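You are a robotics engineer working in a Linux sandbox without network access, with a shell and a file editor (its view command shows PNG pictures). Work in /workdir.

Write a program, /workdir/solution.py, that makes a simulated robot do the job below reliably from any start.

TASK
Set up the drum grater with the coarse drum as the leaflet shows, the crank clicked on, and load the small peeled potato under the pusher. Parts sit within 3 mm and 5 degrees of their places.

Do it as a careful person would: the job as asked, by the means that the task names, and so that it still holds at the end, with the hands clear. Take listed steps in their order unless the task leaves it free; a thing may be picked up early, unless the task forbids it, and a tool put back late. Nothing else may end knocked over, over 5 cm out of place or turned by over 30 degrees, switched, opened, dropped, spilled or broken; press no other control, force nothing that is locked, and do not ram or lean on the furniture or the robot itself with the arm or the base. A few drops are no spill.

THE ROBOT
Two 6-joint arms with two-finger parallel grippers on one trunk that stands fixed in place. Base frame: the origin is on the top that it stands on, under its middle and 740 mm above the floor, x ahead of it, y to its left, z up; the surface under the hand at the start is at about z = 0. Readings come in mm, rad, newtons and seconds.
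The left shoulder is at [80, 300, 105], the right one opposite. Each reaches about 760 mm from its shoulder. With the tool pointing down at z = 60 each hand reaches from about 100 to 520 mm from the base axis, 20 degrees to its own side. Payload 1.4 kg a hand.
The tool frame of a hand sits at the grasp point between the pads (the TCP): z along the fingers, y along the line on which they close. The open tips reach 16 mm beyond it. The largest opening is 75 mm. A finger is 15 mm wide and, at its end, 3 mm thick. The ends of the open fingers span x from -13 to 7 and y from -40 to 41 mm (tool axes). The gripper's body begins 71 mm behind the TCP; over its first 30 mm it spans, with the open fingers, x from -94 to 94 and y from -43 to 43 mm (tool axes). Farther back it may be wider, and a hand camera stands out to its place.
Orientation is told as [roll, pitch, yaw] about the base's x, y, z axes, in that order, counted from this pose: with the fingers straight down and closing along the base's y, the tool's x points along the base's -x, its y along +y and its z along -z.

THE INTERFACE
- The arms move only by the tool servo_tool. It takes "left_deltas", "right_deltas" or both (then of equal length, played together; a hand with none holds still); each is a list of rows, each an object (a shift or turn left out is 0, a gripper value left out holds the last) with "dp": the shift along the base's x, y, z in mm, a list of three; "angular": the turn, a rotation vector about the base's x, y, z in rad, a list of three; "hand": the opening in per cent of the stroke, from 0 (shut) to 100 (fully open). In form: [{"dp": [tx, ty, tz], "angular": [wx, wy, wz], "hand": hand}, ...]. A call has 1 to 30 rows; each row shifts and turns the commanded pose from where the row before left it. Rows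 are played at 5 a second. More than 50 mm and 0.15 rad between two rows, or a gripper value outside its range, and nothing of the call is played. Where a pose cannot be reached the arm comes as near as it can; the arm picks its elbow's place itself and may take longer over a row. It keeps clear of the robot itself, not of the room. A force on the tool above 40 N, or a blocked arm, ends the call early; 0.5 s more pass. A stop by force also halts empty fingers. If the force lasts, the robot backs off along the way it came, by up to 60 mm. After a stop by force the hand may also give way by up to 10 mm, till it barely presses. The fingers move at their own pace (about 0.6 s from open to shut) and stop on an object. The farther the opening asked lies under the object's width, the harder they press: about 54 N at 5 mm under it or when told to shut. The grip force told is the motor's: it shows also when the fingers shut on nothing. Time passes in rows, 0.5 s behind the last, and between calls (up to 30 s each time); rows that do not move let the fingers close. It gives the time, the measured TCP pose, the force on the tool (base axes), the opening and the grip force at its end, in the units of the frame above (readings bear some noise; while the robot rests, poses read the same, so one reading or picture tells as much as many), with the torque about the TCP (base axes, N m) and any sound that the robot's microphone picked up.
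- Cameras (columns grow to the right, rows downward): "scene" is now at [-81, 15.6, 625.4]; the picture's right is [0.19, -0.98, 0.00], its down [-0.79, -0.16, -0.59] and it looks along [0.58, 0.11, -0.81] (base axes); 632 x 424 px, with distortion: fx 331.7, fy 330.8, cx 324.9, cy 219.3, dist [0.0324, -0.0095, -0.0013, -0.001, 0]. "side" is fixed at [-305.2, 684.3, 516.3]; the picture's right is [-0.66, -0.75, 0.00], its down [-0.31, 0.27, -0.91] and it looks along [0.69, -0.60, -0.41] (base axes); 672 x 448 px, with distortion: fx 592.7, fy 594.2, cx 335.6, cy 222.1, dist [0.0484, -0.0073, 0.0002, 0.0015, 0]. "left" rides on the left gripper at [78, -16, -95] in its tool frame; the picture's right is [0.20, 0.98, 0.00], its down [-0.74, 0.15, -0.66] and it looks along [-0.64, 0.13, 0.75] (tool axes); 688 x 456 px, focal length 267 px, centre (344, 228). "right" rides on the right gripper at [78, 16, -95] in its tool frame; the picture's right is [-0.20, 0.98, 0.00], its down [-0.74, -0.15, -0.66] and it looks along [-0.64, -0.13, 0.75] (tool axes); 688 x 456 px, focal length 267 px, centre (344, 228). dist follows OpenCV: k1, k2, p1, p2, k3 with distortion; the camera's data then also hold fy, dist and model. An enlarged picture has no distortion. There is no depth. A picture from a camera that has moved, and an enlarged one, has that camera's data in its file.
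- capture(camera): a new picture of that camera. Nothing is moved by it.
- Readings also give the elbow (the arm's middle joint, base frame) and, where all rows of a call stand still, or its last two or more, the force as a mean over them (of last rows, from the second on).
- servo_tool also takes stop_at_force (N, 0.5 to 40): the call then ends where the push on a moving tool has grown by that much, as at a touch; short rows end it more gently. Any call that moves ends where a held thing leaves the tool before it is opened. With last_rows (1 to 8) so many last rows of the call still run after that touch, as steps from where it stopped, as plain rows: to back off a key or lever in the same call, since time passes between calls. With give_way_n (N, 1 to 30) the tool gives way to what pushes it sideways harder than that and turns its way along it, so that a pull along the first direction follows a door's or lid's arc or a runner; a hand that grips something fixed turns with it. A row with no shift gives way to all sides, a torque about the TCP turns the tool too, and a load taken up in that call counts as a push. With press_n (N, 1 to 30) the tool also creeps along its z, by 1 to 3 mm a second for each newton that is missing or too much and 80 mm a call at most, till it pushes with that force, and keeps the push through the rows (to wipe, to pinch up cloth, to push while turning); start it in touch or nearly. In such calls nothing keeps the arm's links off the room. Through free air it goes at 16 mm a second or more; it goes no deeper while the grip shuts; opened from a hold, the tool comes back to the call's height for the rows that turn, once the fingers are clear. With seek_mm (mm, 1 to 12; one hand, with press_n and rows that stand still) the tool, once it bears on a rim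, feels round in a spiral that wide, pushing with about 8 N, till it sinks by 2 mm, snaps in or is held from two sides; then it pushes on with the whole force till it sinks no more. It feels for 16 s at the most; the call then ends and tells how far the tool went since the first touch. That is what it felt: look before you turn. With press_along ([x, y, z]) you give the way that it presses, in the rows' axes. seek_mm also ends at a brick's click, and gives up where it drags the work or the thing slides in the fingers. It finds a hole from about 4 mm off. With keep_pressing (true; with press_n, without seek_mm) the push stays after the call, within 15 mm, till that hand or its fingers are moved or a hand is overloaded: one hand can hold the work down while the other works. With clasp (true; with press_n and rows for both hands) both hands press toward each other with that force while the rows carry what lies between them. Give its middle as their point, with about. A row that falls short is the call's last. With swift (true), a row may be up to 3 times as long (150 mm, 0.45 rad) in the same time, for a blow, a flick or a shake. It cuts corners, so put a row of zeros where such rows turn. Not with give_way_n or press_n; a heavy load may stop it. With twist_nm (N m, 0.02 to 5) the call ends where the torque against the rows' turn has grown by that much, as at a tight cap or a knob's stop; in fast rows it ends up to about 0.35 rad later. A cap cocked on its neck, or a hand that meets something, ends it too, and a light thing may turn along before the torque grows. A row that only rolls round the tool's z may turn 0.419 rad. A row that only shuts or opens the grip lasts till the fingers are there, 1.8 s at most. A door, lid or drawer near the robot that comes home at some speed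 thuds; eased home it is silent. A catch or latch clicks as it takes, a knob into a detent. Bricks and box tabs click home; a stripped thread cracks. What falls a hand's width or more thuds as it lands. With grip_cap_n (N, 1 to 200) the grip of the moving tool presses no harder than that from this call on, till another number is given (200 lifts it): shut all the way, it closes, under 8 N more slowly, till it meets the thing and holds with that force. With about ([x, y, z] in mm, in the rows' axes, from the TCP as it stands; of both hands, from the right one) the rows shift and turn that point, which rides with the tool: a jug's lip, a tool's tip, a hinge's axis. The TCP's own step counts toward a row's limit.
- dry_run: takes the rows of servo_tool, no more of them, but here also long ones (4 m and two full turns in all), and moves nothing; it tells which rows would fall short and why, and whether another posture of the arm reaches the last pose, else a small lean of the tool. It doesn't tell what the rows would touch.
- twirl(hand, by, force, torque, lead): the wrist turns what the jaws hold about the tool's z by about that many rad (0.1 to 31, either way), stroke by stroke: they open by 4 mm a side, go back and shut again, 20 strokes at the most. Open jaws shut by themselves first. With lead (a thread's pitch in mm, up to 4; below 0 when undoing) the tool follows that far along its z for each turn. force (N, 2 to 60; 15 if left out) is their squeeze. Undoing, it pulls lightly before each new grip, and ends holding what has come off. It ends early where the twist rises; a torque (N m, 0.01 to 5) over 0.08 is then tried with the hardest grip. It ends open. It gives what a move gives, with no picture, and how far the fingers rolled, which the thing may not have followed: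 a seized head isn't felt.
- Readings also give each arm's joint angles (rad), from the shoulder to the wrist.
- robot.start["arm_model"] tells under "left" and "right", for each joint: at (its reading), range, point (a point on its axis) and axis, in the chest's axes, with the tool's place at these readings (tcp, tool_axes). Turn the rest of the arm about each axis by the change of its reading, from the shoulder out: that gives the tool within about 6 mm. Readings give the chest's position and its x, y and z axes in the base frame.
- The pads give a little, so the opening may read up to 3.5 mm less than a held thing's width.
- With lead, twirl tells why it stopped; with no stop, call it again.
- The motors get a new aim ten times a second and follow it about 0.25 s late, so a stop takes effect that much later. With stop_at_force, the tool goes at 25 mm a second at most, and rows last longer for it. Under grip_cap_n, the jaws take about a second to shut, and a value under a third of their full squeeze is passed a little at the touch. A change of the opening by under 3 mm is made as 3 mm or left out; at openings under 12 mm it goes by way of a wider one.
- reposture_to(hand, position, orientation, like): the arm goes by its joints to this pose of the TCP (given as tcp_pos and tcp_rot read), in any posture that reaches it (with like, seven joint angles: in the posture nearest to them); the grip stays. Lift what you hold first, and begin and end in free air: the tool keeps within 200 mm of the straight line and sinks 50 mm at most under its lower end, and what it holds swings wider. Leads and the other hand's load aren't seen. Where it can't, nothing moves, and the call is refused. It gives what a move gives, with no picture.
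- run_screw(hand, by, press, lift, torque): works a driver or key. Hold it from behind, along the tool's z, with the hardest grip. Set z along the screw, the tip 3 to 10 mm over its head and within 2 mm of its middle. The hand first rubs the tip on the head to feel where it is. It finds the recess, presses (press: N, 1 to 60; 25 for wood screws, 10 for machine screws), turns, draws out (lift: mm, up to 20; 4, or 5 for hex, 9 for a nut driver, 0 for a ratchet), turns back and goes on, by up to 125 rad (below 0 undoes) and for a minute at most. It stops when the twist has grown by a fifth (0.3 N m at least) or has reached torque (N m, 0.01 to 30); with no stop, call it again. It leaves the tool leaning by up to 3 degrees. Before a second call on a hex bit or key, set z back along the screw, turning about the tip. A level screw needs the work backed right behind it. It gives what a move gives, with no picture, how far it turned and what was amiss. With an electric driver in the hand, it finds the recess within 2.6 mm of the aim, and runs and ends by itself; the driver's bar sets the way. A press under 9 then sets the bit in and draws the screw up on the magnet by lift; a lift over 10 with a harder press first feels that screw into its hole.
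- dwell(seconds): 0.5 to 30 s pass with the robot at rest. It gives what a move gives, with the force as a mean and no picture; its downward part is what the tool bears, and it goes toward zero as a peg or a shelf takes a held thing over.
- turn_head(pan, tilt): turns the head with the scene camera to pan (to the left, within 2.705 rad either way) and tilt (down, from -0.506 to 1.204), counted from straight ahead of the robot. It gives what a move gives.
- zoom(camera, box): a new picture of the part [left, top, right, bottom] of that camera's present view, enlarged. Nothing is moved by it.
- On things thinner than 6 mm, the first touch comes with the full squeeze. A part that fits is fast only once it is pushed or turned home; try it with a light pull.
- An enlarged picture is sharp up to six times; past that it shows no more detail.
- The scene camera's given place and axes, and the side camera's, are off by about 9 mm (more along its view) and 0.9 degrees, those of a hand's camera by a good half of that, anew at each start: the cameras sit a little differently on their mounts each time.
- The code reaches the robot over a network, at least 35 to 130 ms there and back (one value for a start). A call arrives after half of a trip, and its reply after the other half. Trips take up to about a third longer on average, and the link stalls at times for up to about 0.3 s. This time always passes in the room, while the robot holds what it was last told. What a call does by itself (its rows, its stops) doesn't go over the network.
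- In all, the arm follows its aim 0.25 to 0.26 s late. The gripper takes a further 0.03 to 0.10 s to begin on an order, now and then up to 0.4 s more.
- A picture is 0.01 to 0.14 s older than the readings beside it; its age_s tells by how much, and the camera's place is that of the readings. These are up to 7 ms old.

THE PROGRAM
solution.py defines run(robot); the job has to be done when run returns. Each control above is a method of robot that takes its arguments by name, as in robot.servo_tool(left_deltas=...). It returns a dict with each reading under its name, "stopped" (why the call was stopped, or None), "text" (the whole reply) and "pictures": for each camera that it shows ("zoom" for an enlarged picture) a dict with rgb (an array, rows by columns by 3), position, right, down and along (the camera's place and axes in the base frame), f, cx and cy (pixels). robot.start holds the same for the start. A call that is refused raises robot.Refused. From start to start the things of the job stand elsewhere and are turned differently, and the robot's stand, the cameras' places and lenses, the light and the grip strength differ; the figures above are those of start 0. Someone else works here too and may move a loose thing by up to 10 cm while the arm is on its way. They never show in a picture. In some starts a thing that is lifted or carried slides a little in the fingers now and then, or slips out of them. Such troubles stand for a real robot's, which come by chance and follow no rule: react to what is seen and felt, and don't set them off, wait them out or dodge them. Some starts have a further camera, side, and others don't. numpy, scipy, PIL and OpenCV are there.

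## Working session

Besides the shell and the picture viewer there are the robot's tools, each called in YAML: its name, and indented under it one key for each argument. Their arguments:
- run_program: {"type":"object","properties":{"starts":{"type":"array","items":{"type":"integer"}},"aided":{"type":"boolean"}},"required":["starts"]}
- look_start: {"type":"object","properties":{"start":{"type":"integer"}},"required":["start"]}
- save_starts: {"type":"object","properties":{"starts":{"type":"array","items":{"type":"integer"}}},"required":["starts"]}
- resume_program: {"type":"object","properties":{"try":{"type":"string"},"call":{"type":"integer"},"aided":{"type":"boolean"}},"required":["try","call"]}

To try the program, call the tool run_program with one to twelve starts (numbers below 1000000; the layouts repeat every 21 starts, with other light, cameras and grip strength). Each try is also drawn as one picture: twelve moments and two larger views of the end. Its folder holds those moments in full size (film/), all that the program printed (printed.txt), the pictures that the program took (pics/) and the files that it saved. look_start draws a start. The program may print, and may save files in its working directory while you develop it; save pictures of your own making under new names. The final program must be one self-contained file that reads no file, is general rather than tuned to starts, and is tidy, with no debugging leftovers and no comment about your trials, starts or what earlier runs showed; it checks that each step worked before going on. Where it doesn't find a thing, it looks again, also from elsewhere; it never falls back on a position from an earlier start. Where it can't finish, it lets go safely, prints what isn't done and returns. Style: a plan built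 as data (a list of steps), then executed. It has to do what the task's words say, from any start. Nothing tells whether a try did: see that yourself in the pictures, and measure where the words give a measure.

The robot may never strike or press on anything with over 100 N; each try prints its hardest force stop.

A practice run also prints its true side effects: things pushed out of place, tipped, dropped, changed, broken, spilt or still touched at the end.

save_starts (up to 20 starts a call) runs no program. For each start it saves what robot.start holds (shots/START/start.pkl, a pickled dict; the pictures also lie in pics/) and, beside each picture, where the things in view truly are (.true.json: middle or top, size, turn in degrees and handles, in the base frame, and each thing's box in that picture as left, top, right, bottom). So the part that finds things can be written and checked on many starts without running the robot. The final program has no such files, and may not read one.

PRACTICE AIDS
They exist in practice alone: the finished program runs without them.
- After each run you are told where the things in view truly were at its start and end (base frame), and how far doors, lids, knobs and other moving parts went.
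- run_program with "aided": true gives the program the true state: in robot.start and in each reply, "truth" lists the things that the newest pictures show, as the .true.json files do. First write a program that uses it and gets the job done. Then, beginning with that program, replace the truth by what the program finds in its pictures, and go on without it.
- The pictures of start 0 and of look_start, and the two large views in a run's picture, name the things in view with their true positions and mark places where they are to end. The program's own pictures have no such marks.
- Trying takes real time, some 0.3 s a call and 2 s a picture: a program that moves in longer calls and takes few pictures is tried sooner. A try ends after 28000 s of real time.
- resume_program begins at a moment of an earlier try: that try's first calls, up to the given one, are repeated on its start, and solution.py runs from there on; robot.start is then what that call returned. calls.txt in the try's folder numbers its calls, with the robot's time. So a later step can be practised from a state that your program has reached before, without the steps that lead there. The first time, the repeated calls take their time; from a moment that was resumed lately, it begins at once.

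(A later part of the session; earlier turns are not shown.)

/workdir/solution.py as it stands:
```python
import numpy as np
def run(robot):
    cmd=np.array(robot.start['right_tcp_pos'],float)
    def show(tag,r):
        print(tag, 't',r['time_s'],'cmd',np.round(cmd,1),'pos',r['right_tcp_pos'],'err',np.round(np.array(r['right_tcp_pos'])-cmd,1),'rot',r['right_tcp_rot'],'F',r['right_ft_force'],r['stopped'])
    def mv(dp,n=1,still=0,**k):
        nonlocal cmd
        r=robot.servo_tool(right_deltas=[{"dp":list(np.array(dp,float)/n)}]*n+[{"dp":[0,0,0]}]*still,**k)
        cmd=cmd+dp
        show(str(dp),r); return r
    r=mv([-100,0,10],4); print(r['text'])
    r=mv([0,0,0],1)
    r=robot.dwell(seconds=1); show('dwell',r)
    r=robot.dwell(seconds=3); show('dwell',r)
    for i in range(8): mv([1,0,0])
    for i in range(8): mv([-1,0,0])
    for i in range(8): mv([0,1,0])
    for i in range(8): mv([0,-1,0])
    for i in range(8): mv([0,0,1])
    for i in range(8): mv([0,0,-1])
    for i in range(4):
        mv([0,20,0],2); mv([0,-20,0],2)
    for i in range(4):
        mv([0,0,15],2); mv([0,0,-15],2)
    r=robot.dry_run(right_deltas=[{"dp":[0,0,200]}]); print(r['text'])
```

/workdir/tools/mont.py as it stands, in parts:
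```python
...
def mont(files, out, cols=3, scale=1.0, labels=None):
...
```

```bash
cd /workdir && cut -c1-175 runs/006_start0/printed.txt | sed -n '1p;22,76p'
```

```text
[-100, 0, 10] t 1.4 cmd [ 298.5 -294.5  131.9] pos [299.4, -295.2, 133.2] err [ 0.9 -0.7  1.3] rot [0.01, 0.028, 0.0] F [0.0, 0.3, 0.1] None
head pan, tilt: [0.195, 0.944]
[0, 0, 0] t 2.2 cmd [ 298.5 -294.5  131.9] pos [299.4, -295.2, 132.9] err [ 0.9 -0.7  1. ] rot [0.01, 0.028, 0.0] F [1.3, -0.7, 0.8] None
dwell t 3.7 cmd [ 298.5 -294.5  131.9] pos [299.3, -295.2, 132.8] err [ 0.8 -0.7  0.9] rot [0.01, 0.028, 0.0] F [2.2, -0.1, 0.4] None
dwell t 7.3 cmd [ 298.5 -294.5  131.9] pos [299.1, -295.2, 132.7] err [ 0.6 -0.7  0.8] rot [0.01, 0.03, 0.0] F [0.5, -0.8, 0.6] None
[1, 0, 0] t 8.1 cmd [ 299.5 -294.5  131.9] pos [299.0, -295.3, 132.7] err [-0.5 -0.8  0.8] rot [0.01, 0.03, -0.002] F [1.5, -0.2, 1.4] None
[1, 0, 0] t 8.9 cmd [ 300.5 -294.5  131.9] pos [299.1, -295.1, 132.7] err [-1.4 -0.6  0.8] rot [0.01, 0.03, 0.0] F [0.9, 0.5, 0.8] None
[1, 0, 0] t 9.6 cmd [ 301.5 -294.5  131.9] pos [299.1, -295.1, 132.7] err [-2.4 -0.6  0.8] rot [0.01, 0.03, 0.0] F [0.3, -0.5, -0.7] None
[1, 0, 0] t 10.4 cmd [ 302.5 -294.5  131.9] pos [299.5, -295.1, 132.6] err [-3.  -0.6  0.7] rot [0.01, 0.028, 0.0] F [1.0, 0.5, -0.3] None
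[1, 0, 0] t 11.2 cmd [ 303.5 -294.5  131.9] pos [299.6, -295.3, 132.6] err [-3.9 -0.8  0.7] rot [0.01, 0.028, -0.002] F [-0.1, -0.2, -0.3] None
[1, 0, 0] t 12.0 cmd [ 304.5 -294.5  131.9] pos [299.7, -295.4, 132.6] err [-4.8 -0.9  0.7] rot [0.01, 0.028, -0.002] F [-1.2, 0.5, -0.7] None
[1, 0, 0] t 12.8 cmd [ 305.5 -294.5  131.9] pos [299.8, -295.3, 132.4] err [-5.7 -0.8  0.5] rot [0.01, 0.03, -0.002] F [-1.4, 1.1, -1.3] None
[1, 0, 0] t 13.5 cmd [ 306.5 -294.5  131.9] pos [300.5, -295.2, 132.1] err [-6.  -0.7  0.2] rot [0.01, 0.031, 0.0] F [-1.2, -0.1, -0.3] None
[-1, 0, 0] t 14.3 cmd [ 305.5 -294.5  131.9] pos [300.6, -295.3, 132.2] err [-4.9 -0.8  0.3] rot [0.01, 0.03, -0.002] F [-1.3, 0.8, 0.0] None
[-1, 0, 0] t 15.1 cmd [ 304.5 -294.5  131.9] pos [300.6, -295.0, 132.2] err [-3.9 -0.5  0.3] rot [0.01, 0.03, 0.0] F [-1.0, 0.1, 0.1] None
[-1, 0, 0] t 15.9 cmd [ 303.5 -294.5  131.9] pos [300.6, -295.0, 132.2] err [-2.9 -0.5  0.3] rot [0.01, 0.03, 0.0] F [0.9, 0.4, -0.4] None
[-1, 0, 0] t 16.6 cmd [ 302.5 -294.5  131.9] pos [300.6, -295.0, 132.2] err [-1.9 -0.5  0.3] rot [0.01, 0.03, 0.0] F [0.3, -0.6, 0.8] None
[-1, 0, 0] t 17.4 cmd [ 301.5 -294.5  131.9] pos [300.5, -295.1, 132.2] err [-1.  -0.6  0.3] rot [0.01, 0.03, 0.0] F [-0.3, 0.7, 0.3] None
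[-1, 0, 0] t 18.2 cmd [ 300.5 -294.5  131.9] pos [300.5, -295.2, 132.2] err [ 0.  -0.7  0.3] rot [0.01, 0.03, 0.0] F [0.0, -0.9, 0.2] None
[-1, 0, 0] t 19.0 cmd [ 299.5 -294.5  131.9] pos [300.4, -294.9, 132.2] err [ 0.9 -0.4  0.3] rot [0.01, 0.03, 0.0] F [0.4, 0.0, 1.1] None
[-1, 0, 0] t 19.8 cmd [ 298.5 -294.5  131.9] pos [300.4, -294.9, 132.1] err [ 1.9 -0.4  0.2] rot [0.01, 0.03, 0.0] F [1.1, 0.0, 1.2] None
[0, 1, 0] t 20.5 cmd [ 298.5 -293.5  131.9] pos [299.3, -294.8, 131.2] err [ 0.8 -1.3 -0.7] rot [0.011, 0.033, 0.0] F [1.8, -0.5, 0.4] None
[0, 1, 0] t 21.3 cmd [ 298.5 -292.5  131.9] pos [299.2, -294.7, 131.2] err [ 0.7 -2.2 -0.7] rot [0.011, 0.033, 0.0] F [1.1, -0.6, 0.2] None
[0, 1, 0] t 22.1 cmd [ 298.5 -291.5  131.9] pos [299.3, -293.5, 131.2] err [ 0.8 -2.  -0.7] rot [0.011, 0.033, -0.002] F [1.2, -0.5, 0.7] None
[0, 1, 0] t 22.9 cmd [ 298.5 -290.5  131.9] pos [299.6, -292.6, 131.2] err [ 1.1 -2.1 -0.7] rot [0.011, 0.033, -0.002] F [0.3, -0.2, -0.2] None
[0, 1, 0] t 23.6 cmd [ 298.5 -289.5  131.9] pos [299.4, -291.7, 130.8] err [ 0.9 -2.2 -1.1] rot [0.011, 0.033, -0.002] F [0.2, 0.1, 0.2] None
[0, 1, 0] t 24.4 cmd [ 298.5 -288.5  131.9] pos [299.5, -290.8, 131.0] err [ 1.  -2.3 -0.9] rot [0.011, 0.033, -0.002] F [1.0, -0.2, 0.6] None
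[0, 1, 0] t 25.2 cmd [ 298.5 -287.5  131.9] pos [299.3, -290.0, 131.1] err [ 0.8 -2.5 -0.8] rot [0.011, 0.033, -0.002] F [1.7, -0.3, 0.1] None
[0, 1, 0] t 26.0 cmd [ 298.5 -286.5  131.9] pos [299.0, -289.0, 131.0] err [ 0.5 -2.5 -0.9] rot [0.011, 0.033, -0.002] F [0.8, -0.3, 0.7] None
[0, -1, 0] t 26.7 cmd [ 298.5 -287.5  131.9] pos [299.0, -289.1, 131.0] err [ 0.5 -1.6 -0.9] rot [0.009, 0.033, -0.002] F [1.6, -0.1, 0.5] None
[0, -1, 0] t 27.5 cmd [ 298.5 -288.5  131.9] pos [299.0, -289.3, 131.0] err [ 0.5 -0.8 -0.9] rot [0.009, 0.033, -0.002] F [1.0, -0.6, 0.6] None
[0, -1, 0] t 28.3 cmd [ 298.5 -289.5  131.9] pos [298.9, -289.4, 131.0] err [ 0.4  0.1 -0.9] rot [0.009, 0.033, -0.002] F [1.3, -0.2, 0.7] None
[0, -1, 0] t 29.1 cmd [ 298.5 -290.5  131.9] pos [299.1, -290.2, 131.0] err [ 0.6  0.3 -0.9] rot [0.008, 0.033, -0.005] F [1.6, 0.8, 0.2] None
[0, -1, 0] t 29.9 cmd [ 298.5 -291.5  131.9] pos [299.1, -290.4, 131.0] err [ 0.6  1.1 -0.9] rot [0.008, 0.033, -0.005] F [1.2, -0.3, 0.0] None
[0, -1, 0] t 30.6 cmd [ 298.5 -292.5  131.9] pos [299.1, -290.6, 131.0] err [ 0.6  1.9 -0.9] rot [0.008, 0.033, -0.004] F [1.1, 0.4, -0.2] None
[0, -1, 0] t 31.4 cmd [ 298.5 -293.5  131.9] pos [298.9, -291.7, 130.8] err [ 0.4  1.8 -1.1] rot [0.008, 0.033, -0.004] F [1.0, -0.3, 0.8] None
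[0, -1, 0] t 32.2 cmd [ 298.5 -294.5  131.9] pos [299.0, -292.8, 130.9] err [ 0.5  1.7 -1. ] rot [0.008, 0.033, -0.005] F [1.2, 0.0, 0.0] None
[0, 0, 1] t 33.0 cmd [ 298.5 -294.5  132.9] pos [298.9, -292.8, 131.0] err [ 0.4  1.7 -1.9] rot [0.008, 0.033, -0.004] F [1.6, 0.6, -0.7] None
[0, 0, 1] t 33.8 cmd [ 298.5 -294.5  133.9] pos [298.8, -292.9, 131.0] err [ 0.3  1.6 -2.9] rot [0.008, 0.035, -0.003] F [0.7, 0.8, 0.8] None
[0, 0, 1] t 34.5 cmd [ 298.5 -294.5  134.9] pos [298.6, -293.0, 131.1] err [ 0.1  1.5 -3.8] rot [0.008, 0.035, -0.003] F [1.2, 0.3, -0.8] None
[0, 0, 1] t 35.3 cmd [ 298.5 -294.5  135.9] pos [298.5, -293.0, 131.2] err [ 0.   1.5 -4.7] rot [0.008, 0.035, -0.003] F [0.3, 0.9, -0.8] None
[0, 0, 1] t 36.1 cmd [ 298.5 -294.5  136.9] pos [298.2, -293.1, 131.4] err [-0.3  1.4 -5.5] rot [0.009, 0.037, -0.003] F [0.2, 0.1, -0.7] None
[0, 0, 1] t 36.9 cmd [ 298.5 -294.5  137.9] pos [297.5, -293.1, 131.6] err [-1.   1.4 -6.3] rot [0.009, 0.04, -0.003] F [-1.0, 0.9, -0.6] None
[0, 0, 1] t 37.6 cmd [ 298.5 -294.5  138.9] pos [297.1, -293.2, 131.8] err [-1.4  1.3 -7.1] rot [0.009, 0.04, -0.003] F [-0.9, -0.1, -2.0] None
[0, 0, 1] t 38.4 cmd [ 298.5 -294.5  139.9] pos [297.3, -293.0, 132.7] err [-1.2  1.5 -7.2] rot [0.009, 0.04, -0.003] F [-0.1, 0.0, -1.9] None
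[0, 0, -1] t 39.2 cmd [ 298.5 -294.5  138.9] pos [297.4, -293.0, 132.7] err [-1.1  1.5 -6.2] rot [0.009, 0.04, -0.005] F [0.2, 0.6, -0.5] None
[0, 0, -1] t 40.0 cmd [ 298.5 -294.5  137.9] pos [297.5, -293.0, 132.7] err [-1.   1.5 -5.2] rot [0.009, 0.038, -0.005] F [0.3, -0.1, -0.8] None
[0, 0, -1] t 40.7 cmd [ 298.5 -294.5  136.9] pos [297.6, -293.1, 132.8] err [-0.9  1.4 -4.1] rot [0.009, 0.038, -0.005] F [0.6, 0.1, -0.5] None
[0, 0, -1] t 41.5 cmd [ 298.5 -294.5  135.9] pos [297.8, -293.1, 132.7] err [-0.7  1.4 -3.2] rot [0.009, 0.038, -0.005] F [0.9, 0.6, -0.2] None
[0, 0, -1] t 42.3 cmd [ 298.5 -294.5  134.9] pos [297.8, -293.4, 132.8] err [-0.7  1.1 -2.1] rot [0.009, 0.037, -0.005] F [0.1, -0.1, -1.2] None
[0, 0, -1] t 43.1 cmd [ 298.5 -294.5  133.9] pos [297.9, -293.4, 132.7] err [-0.6  1.1 -1.2] rot [0.009, 0.037, -0.005] F [0.9, 0.4, 0.2] None
[0, 0, -1] t 43.9 cmd [ 298.5 -294.5  132.9] pos [298.9, -293.5, 132.7] err [ 0.4  1.  -0.2] rot [0.009, 0.033, -0.005] F [0.9, 0.7, 0.6] None
[0, 0, -1] t 44.6 cmd [ 298.5 -294.5  131.9] pos [299.4, -293.1, 132.1] err [0.9 1.4 0.2] rot [0.011, 0.03, -0.005] F [0.6, 0.6, 0.6] None
[0, 20, 0] t 45.6 cmd [ 298.5 -274.5  131.9] pos [298.8, -277.8, 132.2] err [ 0.3 -3.3  0.3] rot [0.009, 0.03, 0.005] F [2.2, 0.7, -0.3] None
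[0, -20, 0] t 46.6 cmd [ 298.5 -294.5  131.9] pos [299.5, -292.4, 132.0] err [1.  2.1 0.1] rot [0.009, 0.03, -0.01] F [1.8, 0.2, 0.8] None
[0, 20, 0] t 47.6 cmd [ 298.5 -274.5  131.9] pos [298.4, -277.0, 132.1] err [-0.1 -2.5  0.2] rot [0.009, 0.031, 0.005] F [1.4, -1.1, 0.8] None
```

```bash
cd /workdir
cat > src/a_geom.py <<'EOF'
import itertools
import math

import cv2
import numpy as np
from scipy.spatial.transform import Rotation

# ----------------------------------------------------------------------------
# Poses: 4 x 4 matrices, millimetres and radians
# ----------------------------------------------------------------------------

X, Y, Z = np.eye(3)
DEG = math.pi / 180


def unit(v):
    v = np.asarray(v, float)
    return v / np.maximum(np.linalg.norm(v, axis=-1, keepdims=True), 1e-12)


def rot(vector):
    return cv2.Rodrigues(np.asarray(vector, float))[0]


def rotvec(R):
    return Rotation.from_matrix(R).as_rotvec()


def pose(p=(0, 0, 0), R=np.eye(3)):
    T = np.eye(4)
    T[:3, :3], T[:3, 3] = R, p
    return T


def turn(vector, about=(0, 0, 0)):
    R = rot(vector)
    return pose(about - R @ np.asarray(about, float), R)


def frame(p, z, y):
    """The pose at p whose z axis is z and whose y axis lies nearest to y."""
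    z = unit(z)
    x = unit(np.cross(y, z))
    return pose(p, np.column_stack([x, np.cross(z, x), z]))


def inv(T):
    out = np.zeros_like(T)
    out[..., :3, :3] = np.swapaxes(T[..., :3, :3], -1, -2)
    out[..., :3, 3] = -np.einsum('...ji,...j->...i', T[..., :3, :3], T[..., :3, 3])
    out[..., 3, 3] = 1
    return out


def apply(T, points):
    return np.asarray(points, float) @ np.swapaxes(T[..., :3, :3], -1, -2) + (
        T[:3, 3] if T.ndim == 2 else T[..., None, :3, 3])


def shifted(T, d):
    return pose(T[:3, 3] + d, T[:3, :3])


def nudged(T, step):
    """T shifted by step[:3] and turned by step[3:] about its own origin."""
    return pose(T[:3, 3] + step[:3], rot(step[3:]) @ T[:3, :3])


def step_to(A, B):
    return np.concatenate([B[:3, 3] - A[:3, 3], rotvec(B[:3, :3] @ A[:3, :3].T)])


def gap(A, B):
    step = step_to(A, B)
    return np.linalg.norm(step[:3]), np.linalg.norm(step[3:])


def wrap(angle):
    return (angle + math.pi) % (2 * math.pi) - math.pi


def yaw_of(T):
    return math.atan2(T[1, 0], T[0, 0])


# ----------------------------------------------------------------------------
# Arm kinematics
# ----------------------------------------------------------------------------

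SIDE = {'left': 1.0, 'right': -1.0}
OTHER = {'left': 'right', 'right': 'left'}
TOOL_DOWN = np.diag([-1.0, 1.0, -1.0])
UPPER_ARM, FOREARM, FOREARM_BEND, WRIST = 264.0, 252.24, 0.24017, 74.04
TOOL_AHEAD, TOOL_ASIDE = 166.3, 44.0
Q_LOW = np.array([-2.5, -1.536, 0.035, -1.536, -1.536, -2.059])
Q_HIGH = np.array([2.5, 2.059, 3.054, 1.536, 1.536, 2.059])


def column(side):
    return np.array([60.0, 300 * SIDE[side], 105.0])


def chain(side, q):
    """Points (shoulder, elbow, wrist, wrist end), joint axes and tool pose."""
    q = np.asarray(q, float)
    angle = [q[..., i, None] for i in range(6)]
    out = np.cos(angle[0]) * X + np.sin(angle[0]) * Y
    across = np.cos(angle[0]) * Y - np.sin(angle[0]) * X

    def leaning(a):
        return np.sin(a) * out + np.cos(a) * Z

    pitch = angle[1] + angle[2] + angle[3]
    shoulder = column(side) + 20 * out
    elbow = shoulder + UPPER_ARM * leaning(angle[1])
    wrist = elbow + FOREARM * leaning(angle[1] + angle[2] - FOREARM_BEND)
    end = wrist + WRIST * leaning(pitch)
    z = np.cos(angle[4]) * leaning(pitch) + np.sin(angle[4]) * across
    x0 = leaning(pitch + math.pi / 2)
    x = np.cos(angle[5]) * x0 + np.sin(angle[5]) * np.cross(z, x0)
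    T = np.zeros(q.shape[:-1] + (4, 4))
    T[..., :3, :] = np.stack([x, np.cross(z, x), z, end + TOOL_AHEAD * z + TOOL_ASIDE * x], -1)
    T[..., 3, 3] = 1
    return (shoulder, elbow, wrist, end), (Z + 0 * z, across, across, across, -x0, z), T


def forward(side, q):
    return chain(side, q)[2]


def jacobian(side, q):
    (shoulder, elbow, wrist, end), axes, T = chain(side, q)
    pivots = (column(side), shoulder, elbow, wrist, end, end)
    return np.array([np.concatenate([np.cross(a, T[:3, 3] - p), a]) for a, p in zip(axes, pivots)]).T


def inverse(side, T):
    """Joint angles for tool poses, and how far inside their ranges they lie."""
    x, z = T[..., :3, 0], T[..., :3, 2]
    end = T[..., :3, 3] - TOOL_AHEAD * z - TOOL_ASIDE * x - column(side)
    q1 = np.arctan2(end[..., 1], end[..., 0])
    c, s = np.cos(q1), np.sin(q1)
    pitch = np.arctan2(z[..., 0] * c + z[..., 1] * s, z[..., 2])
    q5 = np.arcsin(np.clip(z[..., 1] * c - z[..., 0] * s, -1, 1))
    r = np.hypot(end[..., 0], end[..., 1]) - 20 - WRIST * np.sin(pitch)
    h = end[..., 2] - WRIST * np.cos(pitch)
    cos_elbow = (r * r + h * h - UPPER_ARM ** 2 - FOREARM ** 2) / (2 * UPPER_ARM * FOREARM)
    bend = np.arccos(np.clip(cos_elbow, -1, 1))
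    q2 = np.arctan2(r, h) - np.arctan2(FOREARM * np.sin(bend), UPPER_ARM + FOREARM * np.cos(bend))
    q3 = bend + FOREARM_BEND
    x0 = np.stack([np.cos(pitch) * c, np.cos(pitch) * s, -np.sin(pitch)], -1)
    q6 = np.arctan2((x * np.cross(z, x0)).sum(-1), (x * x0).sum(-1))
    q = np.stack([q1, q2, q3, wrap(pitch - q2 - q3), q5, q6], -1)
    room = np.minimum(q - Q_LOW, Q_HIGH - q).min(-1)
    return q, np.minimum(np.minimum(room, bend - 0.3), 1.4 - np.abs(q5))


def read_pose(reply, side):
    R = Rotation.from_euler('xyz', reply[side + '_tcp_rot']).as_matrix() @ TOOL_DOWN
    return pose(reply[side + '_tcp_pos'], R)
EOF
cat > src/dev_basic.py <<'EOF'

import pickle
class Dev:
    def __init__(s, robot):
        s.robot=robot; s.r=robot.start
        s.cmd={a:read_pose(s.r,a) for a in SIDE}
        s.shots=[]
    def rows(s,a,poses,hand=None):
        out=[]
        for T in poses:
            d=step_to(s.cmd[a],T); s.cmd[a]=T
            out.append({'dp':d[:3].tolist(),'angular':d[3:].tolist()})
        if hand is not None: out[0]['hand']=hand
        return out
    def path(s,a,q,v=35,w=0.11):
        q0=inverse(a,s.cmd[a])[0]; q=np.array(q,float)
        n=2
        while True:
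            t=np.linspace(0,1,n+1); t=0.5*t+0.5*(3*t*t-2*t**3)
            P=forward(a,q0+t[:,None]*(q-q0))
            g=np.array([gap(A,B) for A,B in zip(P,P[1:])]).max(0)
            if g[0]<v and g[1]<w: return list(P[1:])
            n+=1
    def go(s,hand=None,**t):
        R={a:s.rows(a,s.path(a,q),hand) for a,q in t.items()}
        n=max(map(len,R.values()))
        for a in R: R[a]+=[{}]*(n-len(R[a]))
        for i in range(0,n,30):
            s.r=s.robot.servo_tool(**{a+'_deltas':[x or {'dp':[0,0,0]} for x in R[a][i:i+30]] for a in R})
            if s.r['stopped']: print('STOPPED',s.r['stopped'])
        return s.r
    def line(s,a,T,v=20,hand=None,**k):
        d=step_to(s.cmd[a],T); n=int(max(np.linalg.norm(d[:3])/v,np.linalg.norm(d[3:])/0.1))+1
        A=s.cmd[a]
        s.r=s.robot.servo_tool(**{a+'_deltas':s.rows(a,[nudged(A,d*(i+1)/n) for i in range(n)],hand)},**k)
        if s.r['stopped']: print('STOPPED',s.r['stopped'])
        return s.r
    def keep(s,tag,cam,p):
        p=dict(p); p['png']=cv2.imencode('.png',p.pop('rgb'))[1]
        s.shots.append(dict(tag=tag,cam=cam,pic=p,read={k:v for k,v in s.r.items() if k not in('pictures','text')},cmd=dict(s.cmd)))
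    def cap(s,cam,tag=''):
        r=s.robot.capture(camera=cam); p=r['pictures'][cam]; s.keep(tag,cam,p); return p
    def zoom(s,cam,p,Xw,radius,tag=''):
        d=np.array(Xw)-p['position']; z=d@p['along']
        if z<10: return
        u,v=p['cx']+p['f']*d@p['right']/z, p['cy']+p['f']*d@p['down']/z
        H,W=p['rgb'].shape[:2]
        h=min(max(radius*p['f']/z,H/12+1),H/2); w=h*W/H
        if not(0<u<W and 0<v<H): return
        u=np.clip(u,w,W-w); v=np.clip(v,h,H-h)
        r=s.robot.zoom(camera=cam,box=[int(u-w),int(v-h),int(u+w),int(v+h)])
        s.keep(tag,cam+'_zoom',r['pictures']['zoom'])
    def save(s,extra=None):
        pickle.dump(dict(shots=s.shots,truth=s.robot.start.get('truth'),extra=extra),open('shots.pkl','wb'))
PARK={'left':[1.65,-0.1,1.55,1.3,0,0],'right':[-1.65,-0.1,1.55,1.3,0,0]}
EOF
cat > src/dev_e1.py <<'EOF'
def run(robot):
    s=Dev(robot)
    T={t['name']:t for t in robot.start['truth']}
    q={a:inverse(a,s.cmd[a])[0] for a in SIDE}
    s.go(**{a:[q[a][0],-0.1,1.55,1.3,0,0] for a in SIDE})
    s.go(**PARK)
    s.r=robot.turn_head(pan=-0.1,tilt=1.0)
    for t in s.r['truth']: T[t['name']]=t
    for cam in ['scene','side']:
        if cam not in robot.start['pictures']: continue
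        p=s.cap(cam,'all')
        for n,r in [('drum grater base',105),('grater housing',90),('locking pin',40),('coarse grating drum',60),('potato pusher',55),('grater crank',50),('small steel bowl',60),('small peeled potato',30)]:
            if n in T: s.zoom(cam,p,T[n]['centre'],r,n)
        if cam=='scene':
            for y in (300,-300): s.zoom(cam,p,[60,y,20],110,'plate')
    s.save(T)
EOF
cat > tools/build.py <<'EOF'
import sys
open('/workdir/solution.py','w').write('\n\n'.join(open(f'/workdir/src/{n}.py').read().strip('\n')+'\n' for n in sys.argv[1:]))
EOF
python3 tools/build.py a_geom dev_basic dev_e1 && python3 - <<'EOF'
from solution import *
q=np.random.uniform(Q_LOW,Q_HIGH,(2000,6))
for a in SIDE:
    T=forward(a,q); q2,room=inverse(a,T)
    ok=(room>0)
    print(ok.mean(), np.abs(forward(a,q2)-T)[ok].max())
    print(forward(a,PARK[a]).round(2))
q=q[0]; J=jacobian('left',q); print(np.abs(J-np.array([step_to(forward('left',q),forward('left',q+1e-6*e))/1e-6 for e in np.eye(6)]).T).max())
print(forward('left',[0,-0.1,1.55,1.3,0,0]).round(2))
EOF
```

```text
0.654 3.410605131648481e-13
[[ 7.0000e-02 -1.0000e+00 -3.0000e-02  3.7790e+01]
 [-9.2000e-01 -8.0000e-02  3.8000e-01  5.7981e+02]
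 [-3.8000e-01 -0.0000e+00 -9.2000e-01  2.1783e+02]
 [ 0.0000e+00  0.0000e+00  0.0000e+00  1.0000e+00]]
0.654 3.410605131648481e-13
[[ 7.0000e-02  1.0000e+00 -3.0000e-02  3.7790e+01]
 [ 9.2000e-01 -8.0000e-02 -3.8000e-01 -5.7981e+02]
 [-3.8000e-01  0.0000e+00 -9.2000e-01  2.1783e+02]
 [ 0.0000e+00  0.0000e+00  0.0000e+00  1.0000e+00]]
0.0002460962502084385
[[ -0.92   0.     0.38 340.69]
 [  0.     1.     0.   300.  ]
 [ -0.38   0.    -0.92 217.83]
 [  0.     0.     0.     1.  ]]
```

run_program:
  starts: [0,8,6,10]
  aided: true

```text
start 0: the program ran to its end; ended at 9 s after 23 calls; force stops 0; side effects: none; picture: runs/007_start0/film.png
truly, at the start (base frame, mm): drum grater base middle [289.0, 38.0, 52.0], turned 10.0 degrees; small steel bowl middle [406.0, 346.0, 35.0], turned -90.0 degrees; grater housing middle [433.0, -146.0, 88.0], turned -128.0 degrees; locking pin middle [282.0, -155.0, 31.0], turned -79.0 degrees; coarse grating drum middle [303.0, 216.0, 41.0], turned 91.0 degrees; small peeled potato middle [190.0, 336.0, 20.0], turned 83.0 degrees; potato pusher middle [398.0, -300.0, 47.0], turned -83.0 degrees; grater crank middle [315.0, -275.0, 21.0], turned 7.0 degrees; fine grating drum middle [408.0, 216.0, 41.0], turned 91.0 degrees; drum board middle [358.0, 274.0, 12.0], turned -90.0 degrees; housing board middle [361.0, -211.0, 13.0], turned -83.0 degrees; drum grater leaflet middle [602.0, 294.0, 133.0], turned -93.0 degrees; sev press leaflet middle [607.0, -173.0, 133.0], turned -90.0 degrees; orange napkin middle [324.0, 519.0, 17.0], its own corners [[425.0, 587.0, 1.0], [378.0, 512.0, 1.0], [258.0, 430.0, 1.0], [213.0, 533.0, 1.0]], 28% lying open
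truly, at the end (base frame, mm): drum grater base middle [289.0, 38.0, 52.0], turned 10.0 degrees; small steel bowl middle [406.0, 346.0, 35.0], turned -90.0 degrees; grater housing middle [433.0, -146.0, 88.0], turned -128.0 degrees; locking pin middle [282.0, -155.0, 31.0], turned -79.0 degrees; coarse grating drum middle [303.0, 216.0, 41.0], turned 91.0 degrees; small peeled potato middle [190.0, 336.0, 20.0], turned 83.0 degrees; potato pusher middle [398.0, -300.0, 47.0], turned -83.0 degrees; grater crank middle [315.0, -275.0, 21.0], turned 7.0 degrees; orange napkin middle [324.0, 519.0, 17.0], its own corners [[425.0, 587.0, 1.0], [378.0, 512.0, 1.0], [258.0, 430.0, 1.0], [213.0, 533.0, 1.0]], 28% lying open

start 8: the program ran to its end; ended at 10 s after 23 calls; force stops 0; side effects: none; picture: runs/007_start8/film.png
truly, at the start (base frame, mm): drum grater base middle [250.0, -138.0, 52.0], turned -86.0 degrees; small steel bowl middle [359.0, 184.0, 34.0], turned -91.0 degrees; grater housing middle [408.0, -125.0, 41.0], turned 121.0 degrees; locking pin middle [231.0, -318.0, 31.0], turned -88.0 degrees; coarse grating drum middle [253.0, 57.0, 41.0], turned 46.0 degrees; small peeled potato middle [171.0, 210.0, 20.0], turned 20.0 degrees; potato pusher middle [397.0, -537.0, 42.0], turned 14.0 degrees; grater crank middle [244.0, -441.0, 21.0], turned -2.0 degrees; sev press leaflet middle [557.0, -323.0, 133.0], turned -90.0 degrees; orange napkin middle [274.0, 369.0, 17.0], its own corners [[375.0, 436.0, 1.0], [328.0, 362.0, 1.0], [208.0, 280.0, 1.0], [163.0, 383.0, 1.0]], 28% lying open; housing board middle [300.0, -385.0, 13.0], turned -92.0 degrees; drum grater leaflet middle [557.0, 176.0, 133.0], turned -86.0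 degrees; drum board middle [310.0, 114.0, 12.0], turned -91.0 degrees; fine grating drum middle [358.0, 55.0, 41.0], turned 46.0 degrees
truly, at the end (base frame, mm): drum grater base middle [250.0, -138.0, 52.0], turned -86.0 degrees; small steel bowl middle [359.0, 184.0, 34.0], turned -91.0 degrees; grater housing middle [408.0, -125.0, 41.0], turned 121.0 degrees; locking pin middle [231.0, -318.0, 31.0], turned -88.0 degrees; coarse grating drum middle [253.0, 57.0, 41.0], turned 46.0 degrees; small peeled potato middle [171.0, 210.0, 20.0], turned 20.0 degrees; potato pusher middle [397.0, -537.0, 42.0], turned 14.0 degrees; grater crank middle [244.0, -441.0, 21.0], turned -2.0 degrees; housing board middle [300.0, -385.0, 13.0], turned -92.0 degrees; orange napkin middle [274.0, 369.0, 17.0], its own corners [[375.0, 436.0, 1.0], [328.0, 362.0, 1.0], [208.0, 280.0, 1.0], [163.0, 383.0, 1.0]], 28% lying open

start 6: the program ran to its end; ended at 10 s after 23 calls; force stops 0; side effects: none; picture: runs/007_start6/film.png
truly, at the start (base frame, mm): drum grater base middle [280.0, -124.0, 52.0], turned -87.0 degrees; small steel bowl middle [356.0, 196.0, 35.0], turned -90.0 degrees; grater housing middle [414.0, -216.0, 31.0], turned 15.0 degrees; locking pin middle [232.0, -330.0, 31.0], turned -88.0 degrees; coarse grating drum middle [253.0, 66.0, 41.0], turned 90.0 degrees; small peeled potato middle [163.0, 200.0, 21.0], turned 114.0 degrees; potato pusher middle [388.0, -474.0, 47.0], turned 162.0 degrees; grater crank middle [247.0, -453.0, 21.0], turned -1.0 degrees; orange napkin middle [274.0, 369.0, 17.0], its own corners [[375.0, 437.0, 1.0], [328.0, 362.0, 1.0], [208.0, 280.0, 1.0], [163.0, 383.0, 1.0]], 28% lying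 open; sev press leaflet middle [584.0, -326.0, 133.0], turned -90.0 degrees; housing board middle [302.0, -396.0, 13.0], turned -91.0 degrees; drum grater leaflet middle [558.0, 183.0, 133.0], turned -87.0 degrees; drum board middle [308.0, 124.0, 12.0], turned -90.0 degrees; fine grating drum middle [358.0, 66.0, 41.0], turned 90.0 degrees
truly, at the end (base frame, mm): drum grater base middle [280.0, -124.0, 52.0], turned -87.0 degrees; small steel bowl middle [356.0, 196.0, 35.0], turned -90.0 degrees; grater housing middle [414.0, -216.0, 31.0], turned 15.0 degrees; locking pin middle [232.0, -330.0, 31.0], turned -88.0 degrees; coarse grating drum middle [253.0, 66.0, 41.0], turned 90.0 degrees; small peeled potato middle [163.0, 200.0, 21.0], turned 114.0 degrees; potato pusher middle [388.0, -474.0, 47.0], turned 162.0 degrees; grater crank middle [247.0, -453.0, 21.0], turned -1.0 degrees; housing board middle [302.0, -396.0, 13.0], turned -91.0 degrees; orange napkin middle [274.0, 369.0, 17.0], its own corners [[375.0, 437.0, 1.0], [328.0, 362.0, 1.0], [208.0, 280.0, 1.0], [163.0, 383.0, 1.0]], 28% lying open

start 10: the program ran to its end; ended at 9 s after 23 calls; force stops 0; side effects: none; picture: runs/007_start10/film.png
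truly, at the start (base frame, mm): drum grater base middle [367.0, 24.0, 52.0], turned 176.0 degrees; small steel bowl middle [406.0, 346.0, 35.0], turned -90.0 degrees; grater housing middle [425.0, -147.0, 88.0], turned -90.0 degrees; locking pin middle [282.0, -155.0, 31.0], turned -87.0 degrees; coarse grating drum middle [303.0, 216.0, 41.0], turned 90.0 degrees; small peeled potato middle [220.0, 276.0, 21.0], turned -175.0 degrees; potato pusher middle [448.0, -320.0, 47.0], turned 58.0 degrees; grater crank middle [298.0, -277.0, 21.0], turned 0.0 degrees; fine grating drum middle [408.0, 216.0, 41.0], turned 90.0 degrees; drum board middle [358.0, 274.0, 12.0], turned -90.0 degrees; housing board middle [353.0, -220.0, 13.0], turned -90.0 degrees; drum grater leaflet middle [615.0, 327.0, 133.0], turned -86.0 degrees; sev press leaflet middle [607.0, -173.0, 133.0], turned -90.0 degrees; orange napkin middle [324.0, 519.0, 17.0], its own corners [[425.0, 587.0, 1.0], [378.0, 512.0, 1.0], [258.0, 430.0, 1.0], [213.0, 533.0, 1.0]], 28% lying open
truly, at the end (base frame, mm): drum grater base middle [367.0, 24.0, 52.0], turned 176.0 degrees; small steel bowl middle [406.0, 346.0, 35.0], turned -90.0 degrees; grater housing middle [425.0, -147.0, 88.0], turned -90.0 degrees; locking pin middle [282.0, -155.0, 31.0], turned -87.0 degrees; coarse grating drum middle [303.0, 216.0, 41.0], turned 90.0 degrees; small peeled potato middle [220.0, 276.0, 21.0], turned -175.0 degrees; potato pusher middle [448.0, -320.0, 47.0], turned 58.0 degrees; grater crank middle [298.0, -277.0, 21.0], turned 0.0 degrees; orange napkin middle [324.0, 519.0, 17.0], its own corners [[425.0, 587.0, 1.0], [378.0, 512.0, 1.0], [258.0, 430.0, 1.0], [213.0, 533.0, 1.0]], 28% lying open
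```

```bash
cd /workdir && ls runs/007_start0 && cat > tools/data.py <<'EOF'
import pickle, cv2, numpy as np
def load(run):
    import glob
    f=glob.glob(f'/workdir/runs/{run}/**/shots.pkl',recursive=True)[0]
    D=pickle.load(open(f,'rb'))
    for s in D['shots']:
        s['pic']['rgb']=cv2.imdecode(s['pic'].pop('png'),1)
    return D
EOF
python3 - <<'EOF'
import sys; sys.path.insert(0,'tools')
from data import *; from mont import mont
D=load('007_start0')
S=D['shots']; print([(s['cam'],s['tag'],s['pic']['rgb'].shape[:2]) for s in S])
mont([s['pic']['rgb'][...,::-1] for s in S if s['cam'].startswith('scene')][:9],'view/a.png',3)
mont([s['pic']['rgb'][...,::-1] for s in S if s['cam'].startswith('side')][:9],'view/b.png',3,0.95)
EOF
```

```text
calls.txt
film
film.png
pics
printed.txt
shots.pkl
solution.py
[('scene', 'all', (424, 632)), ('scene_zoom', 'drum grater base', (421, 632)), ('scene_zoom', 'grater housing', (421, 632)), ('scene_zoom', 'locking pin', (421, 632)), ('scene_zoom', 'coarse grating drum', (421, 632)), ('scene_zoom', 'potato pusher', (421, 632)), ('scene_zoom', 'grater crank', (421, 632)), ('scene_zoom', 'small steel bowl', (421, 632)), ('scene_zoom', 'small peeled potato', (421, 632)), ('scene_zoom', 'plate', (421, 632)), ('scene_zoom', 'plate', (421, 632)), ('side', 'all', (448, 672)), ('side_zoom', 'drum grater base', (448, 672)), ('side_zoom', 'grater housing', (448, 672)), ('side_zoom', 'locking pin', (448, 672)), ('side_zoom', 'coarse grating drum', (448, 672)), ('side_zoom', 'potato pusher', (448, 672)), ('side_zoom', 'grater crank', (448, 672)), ('side_zoom', 'small steel bowl', (448, 672)), ('side_zoom', 'small peeled potato', (448, 672))]
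```

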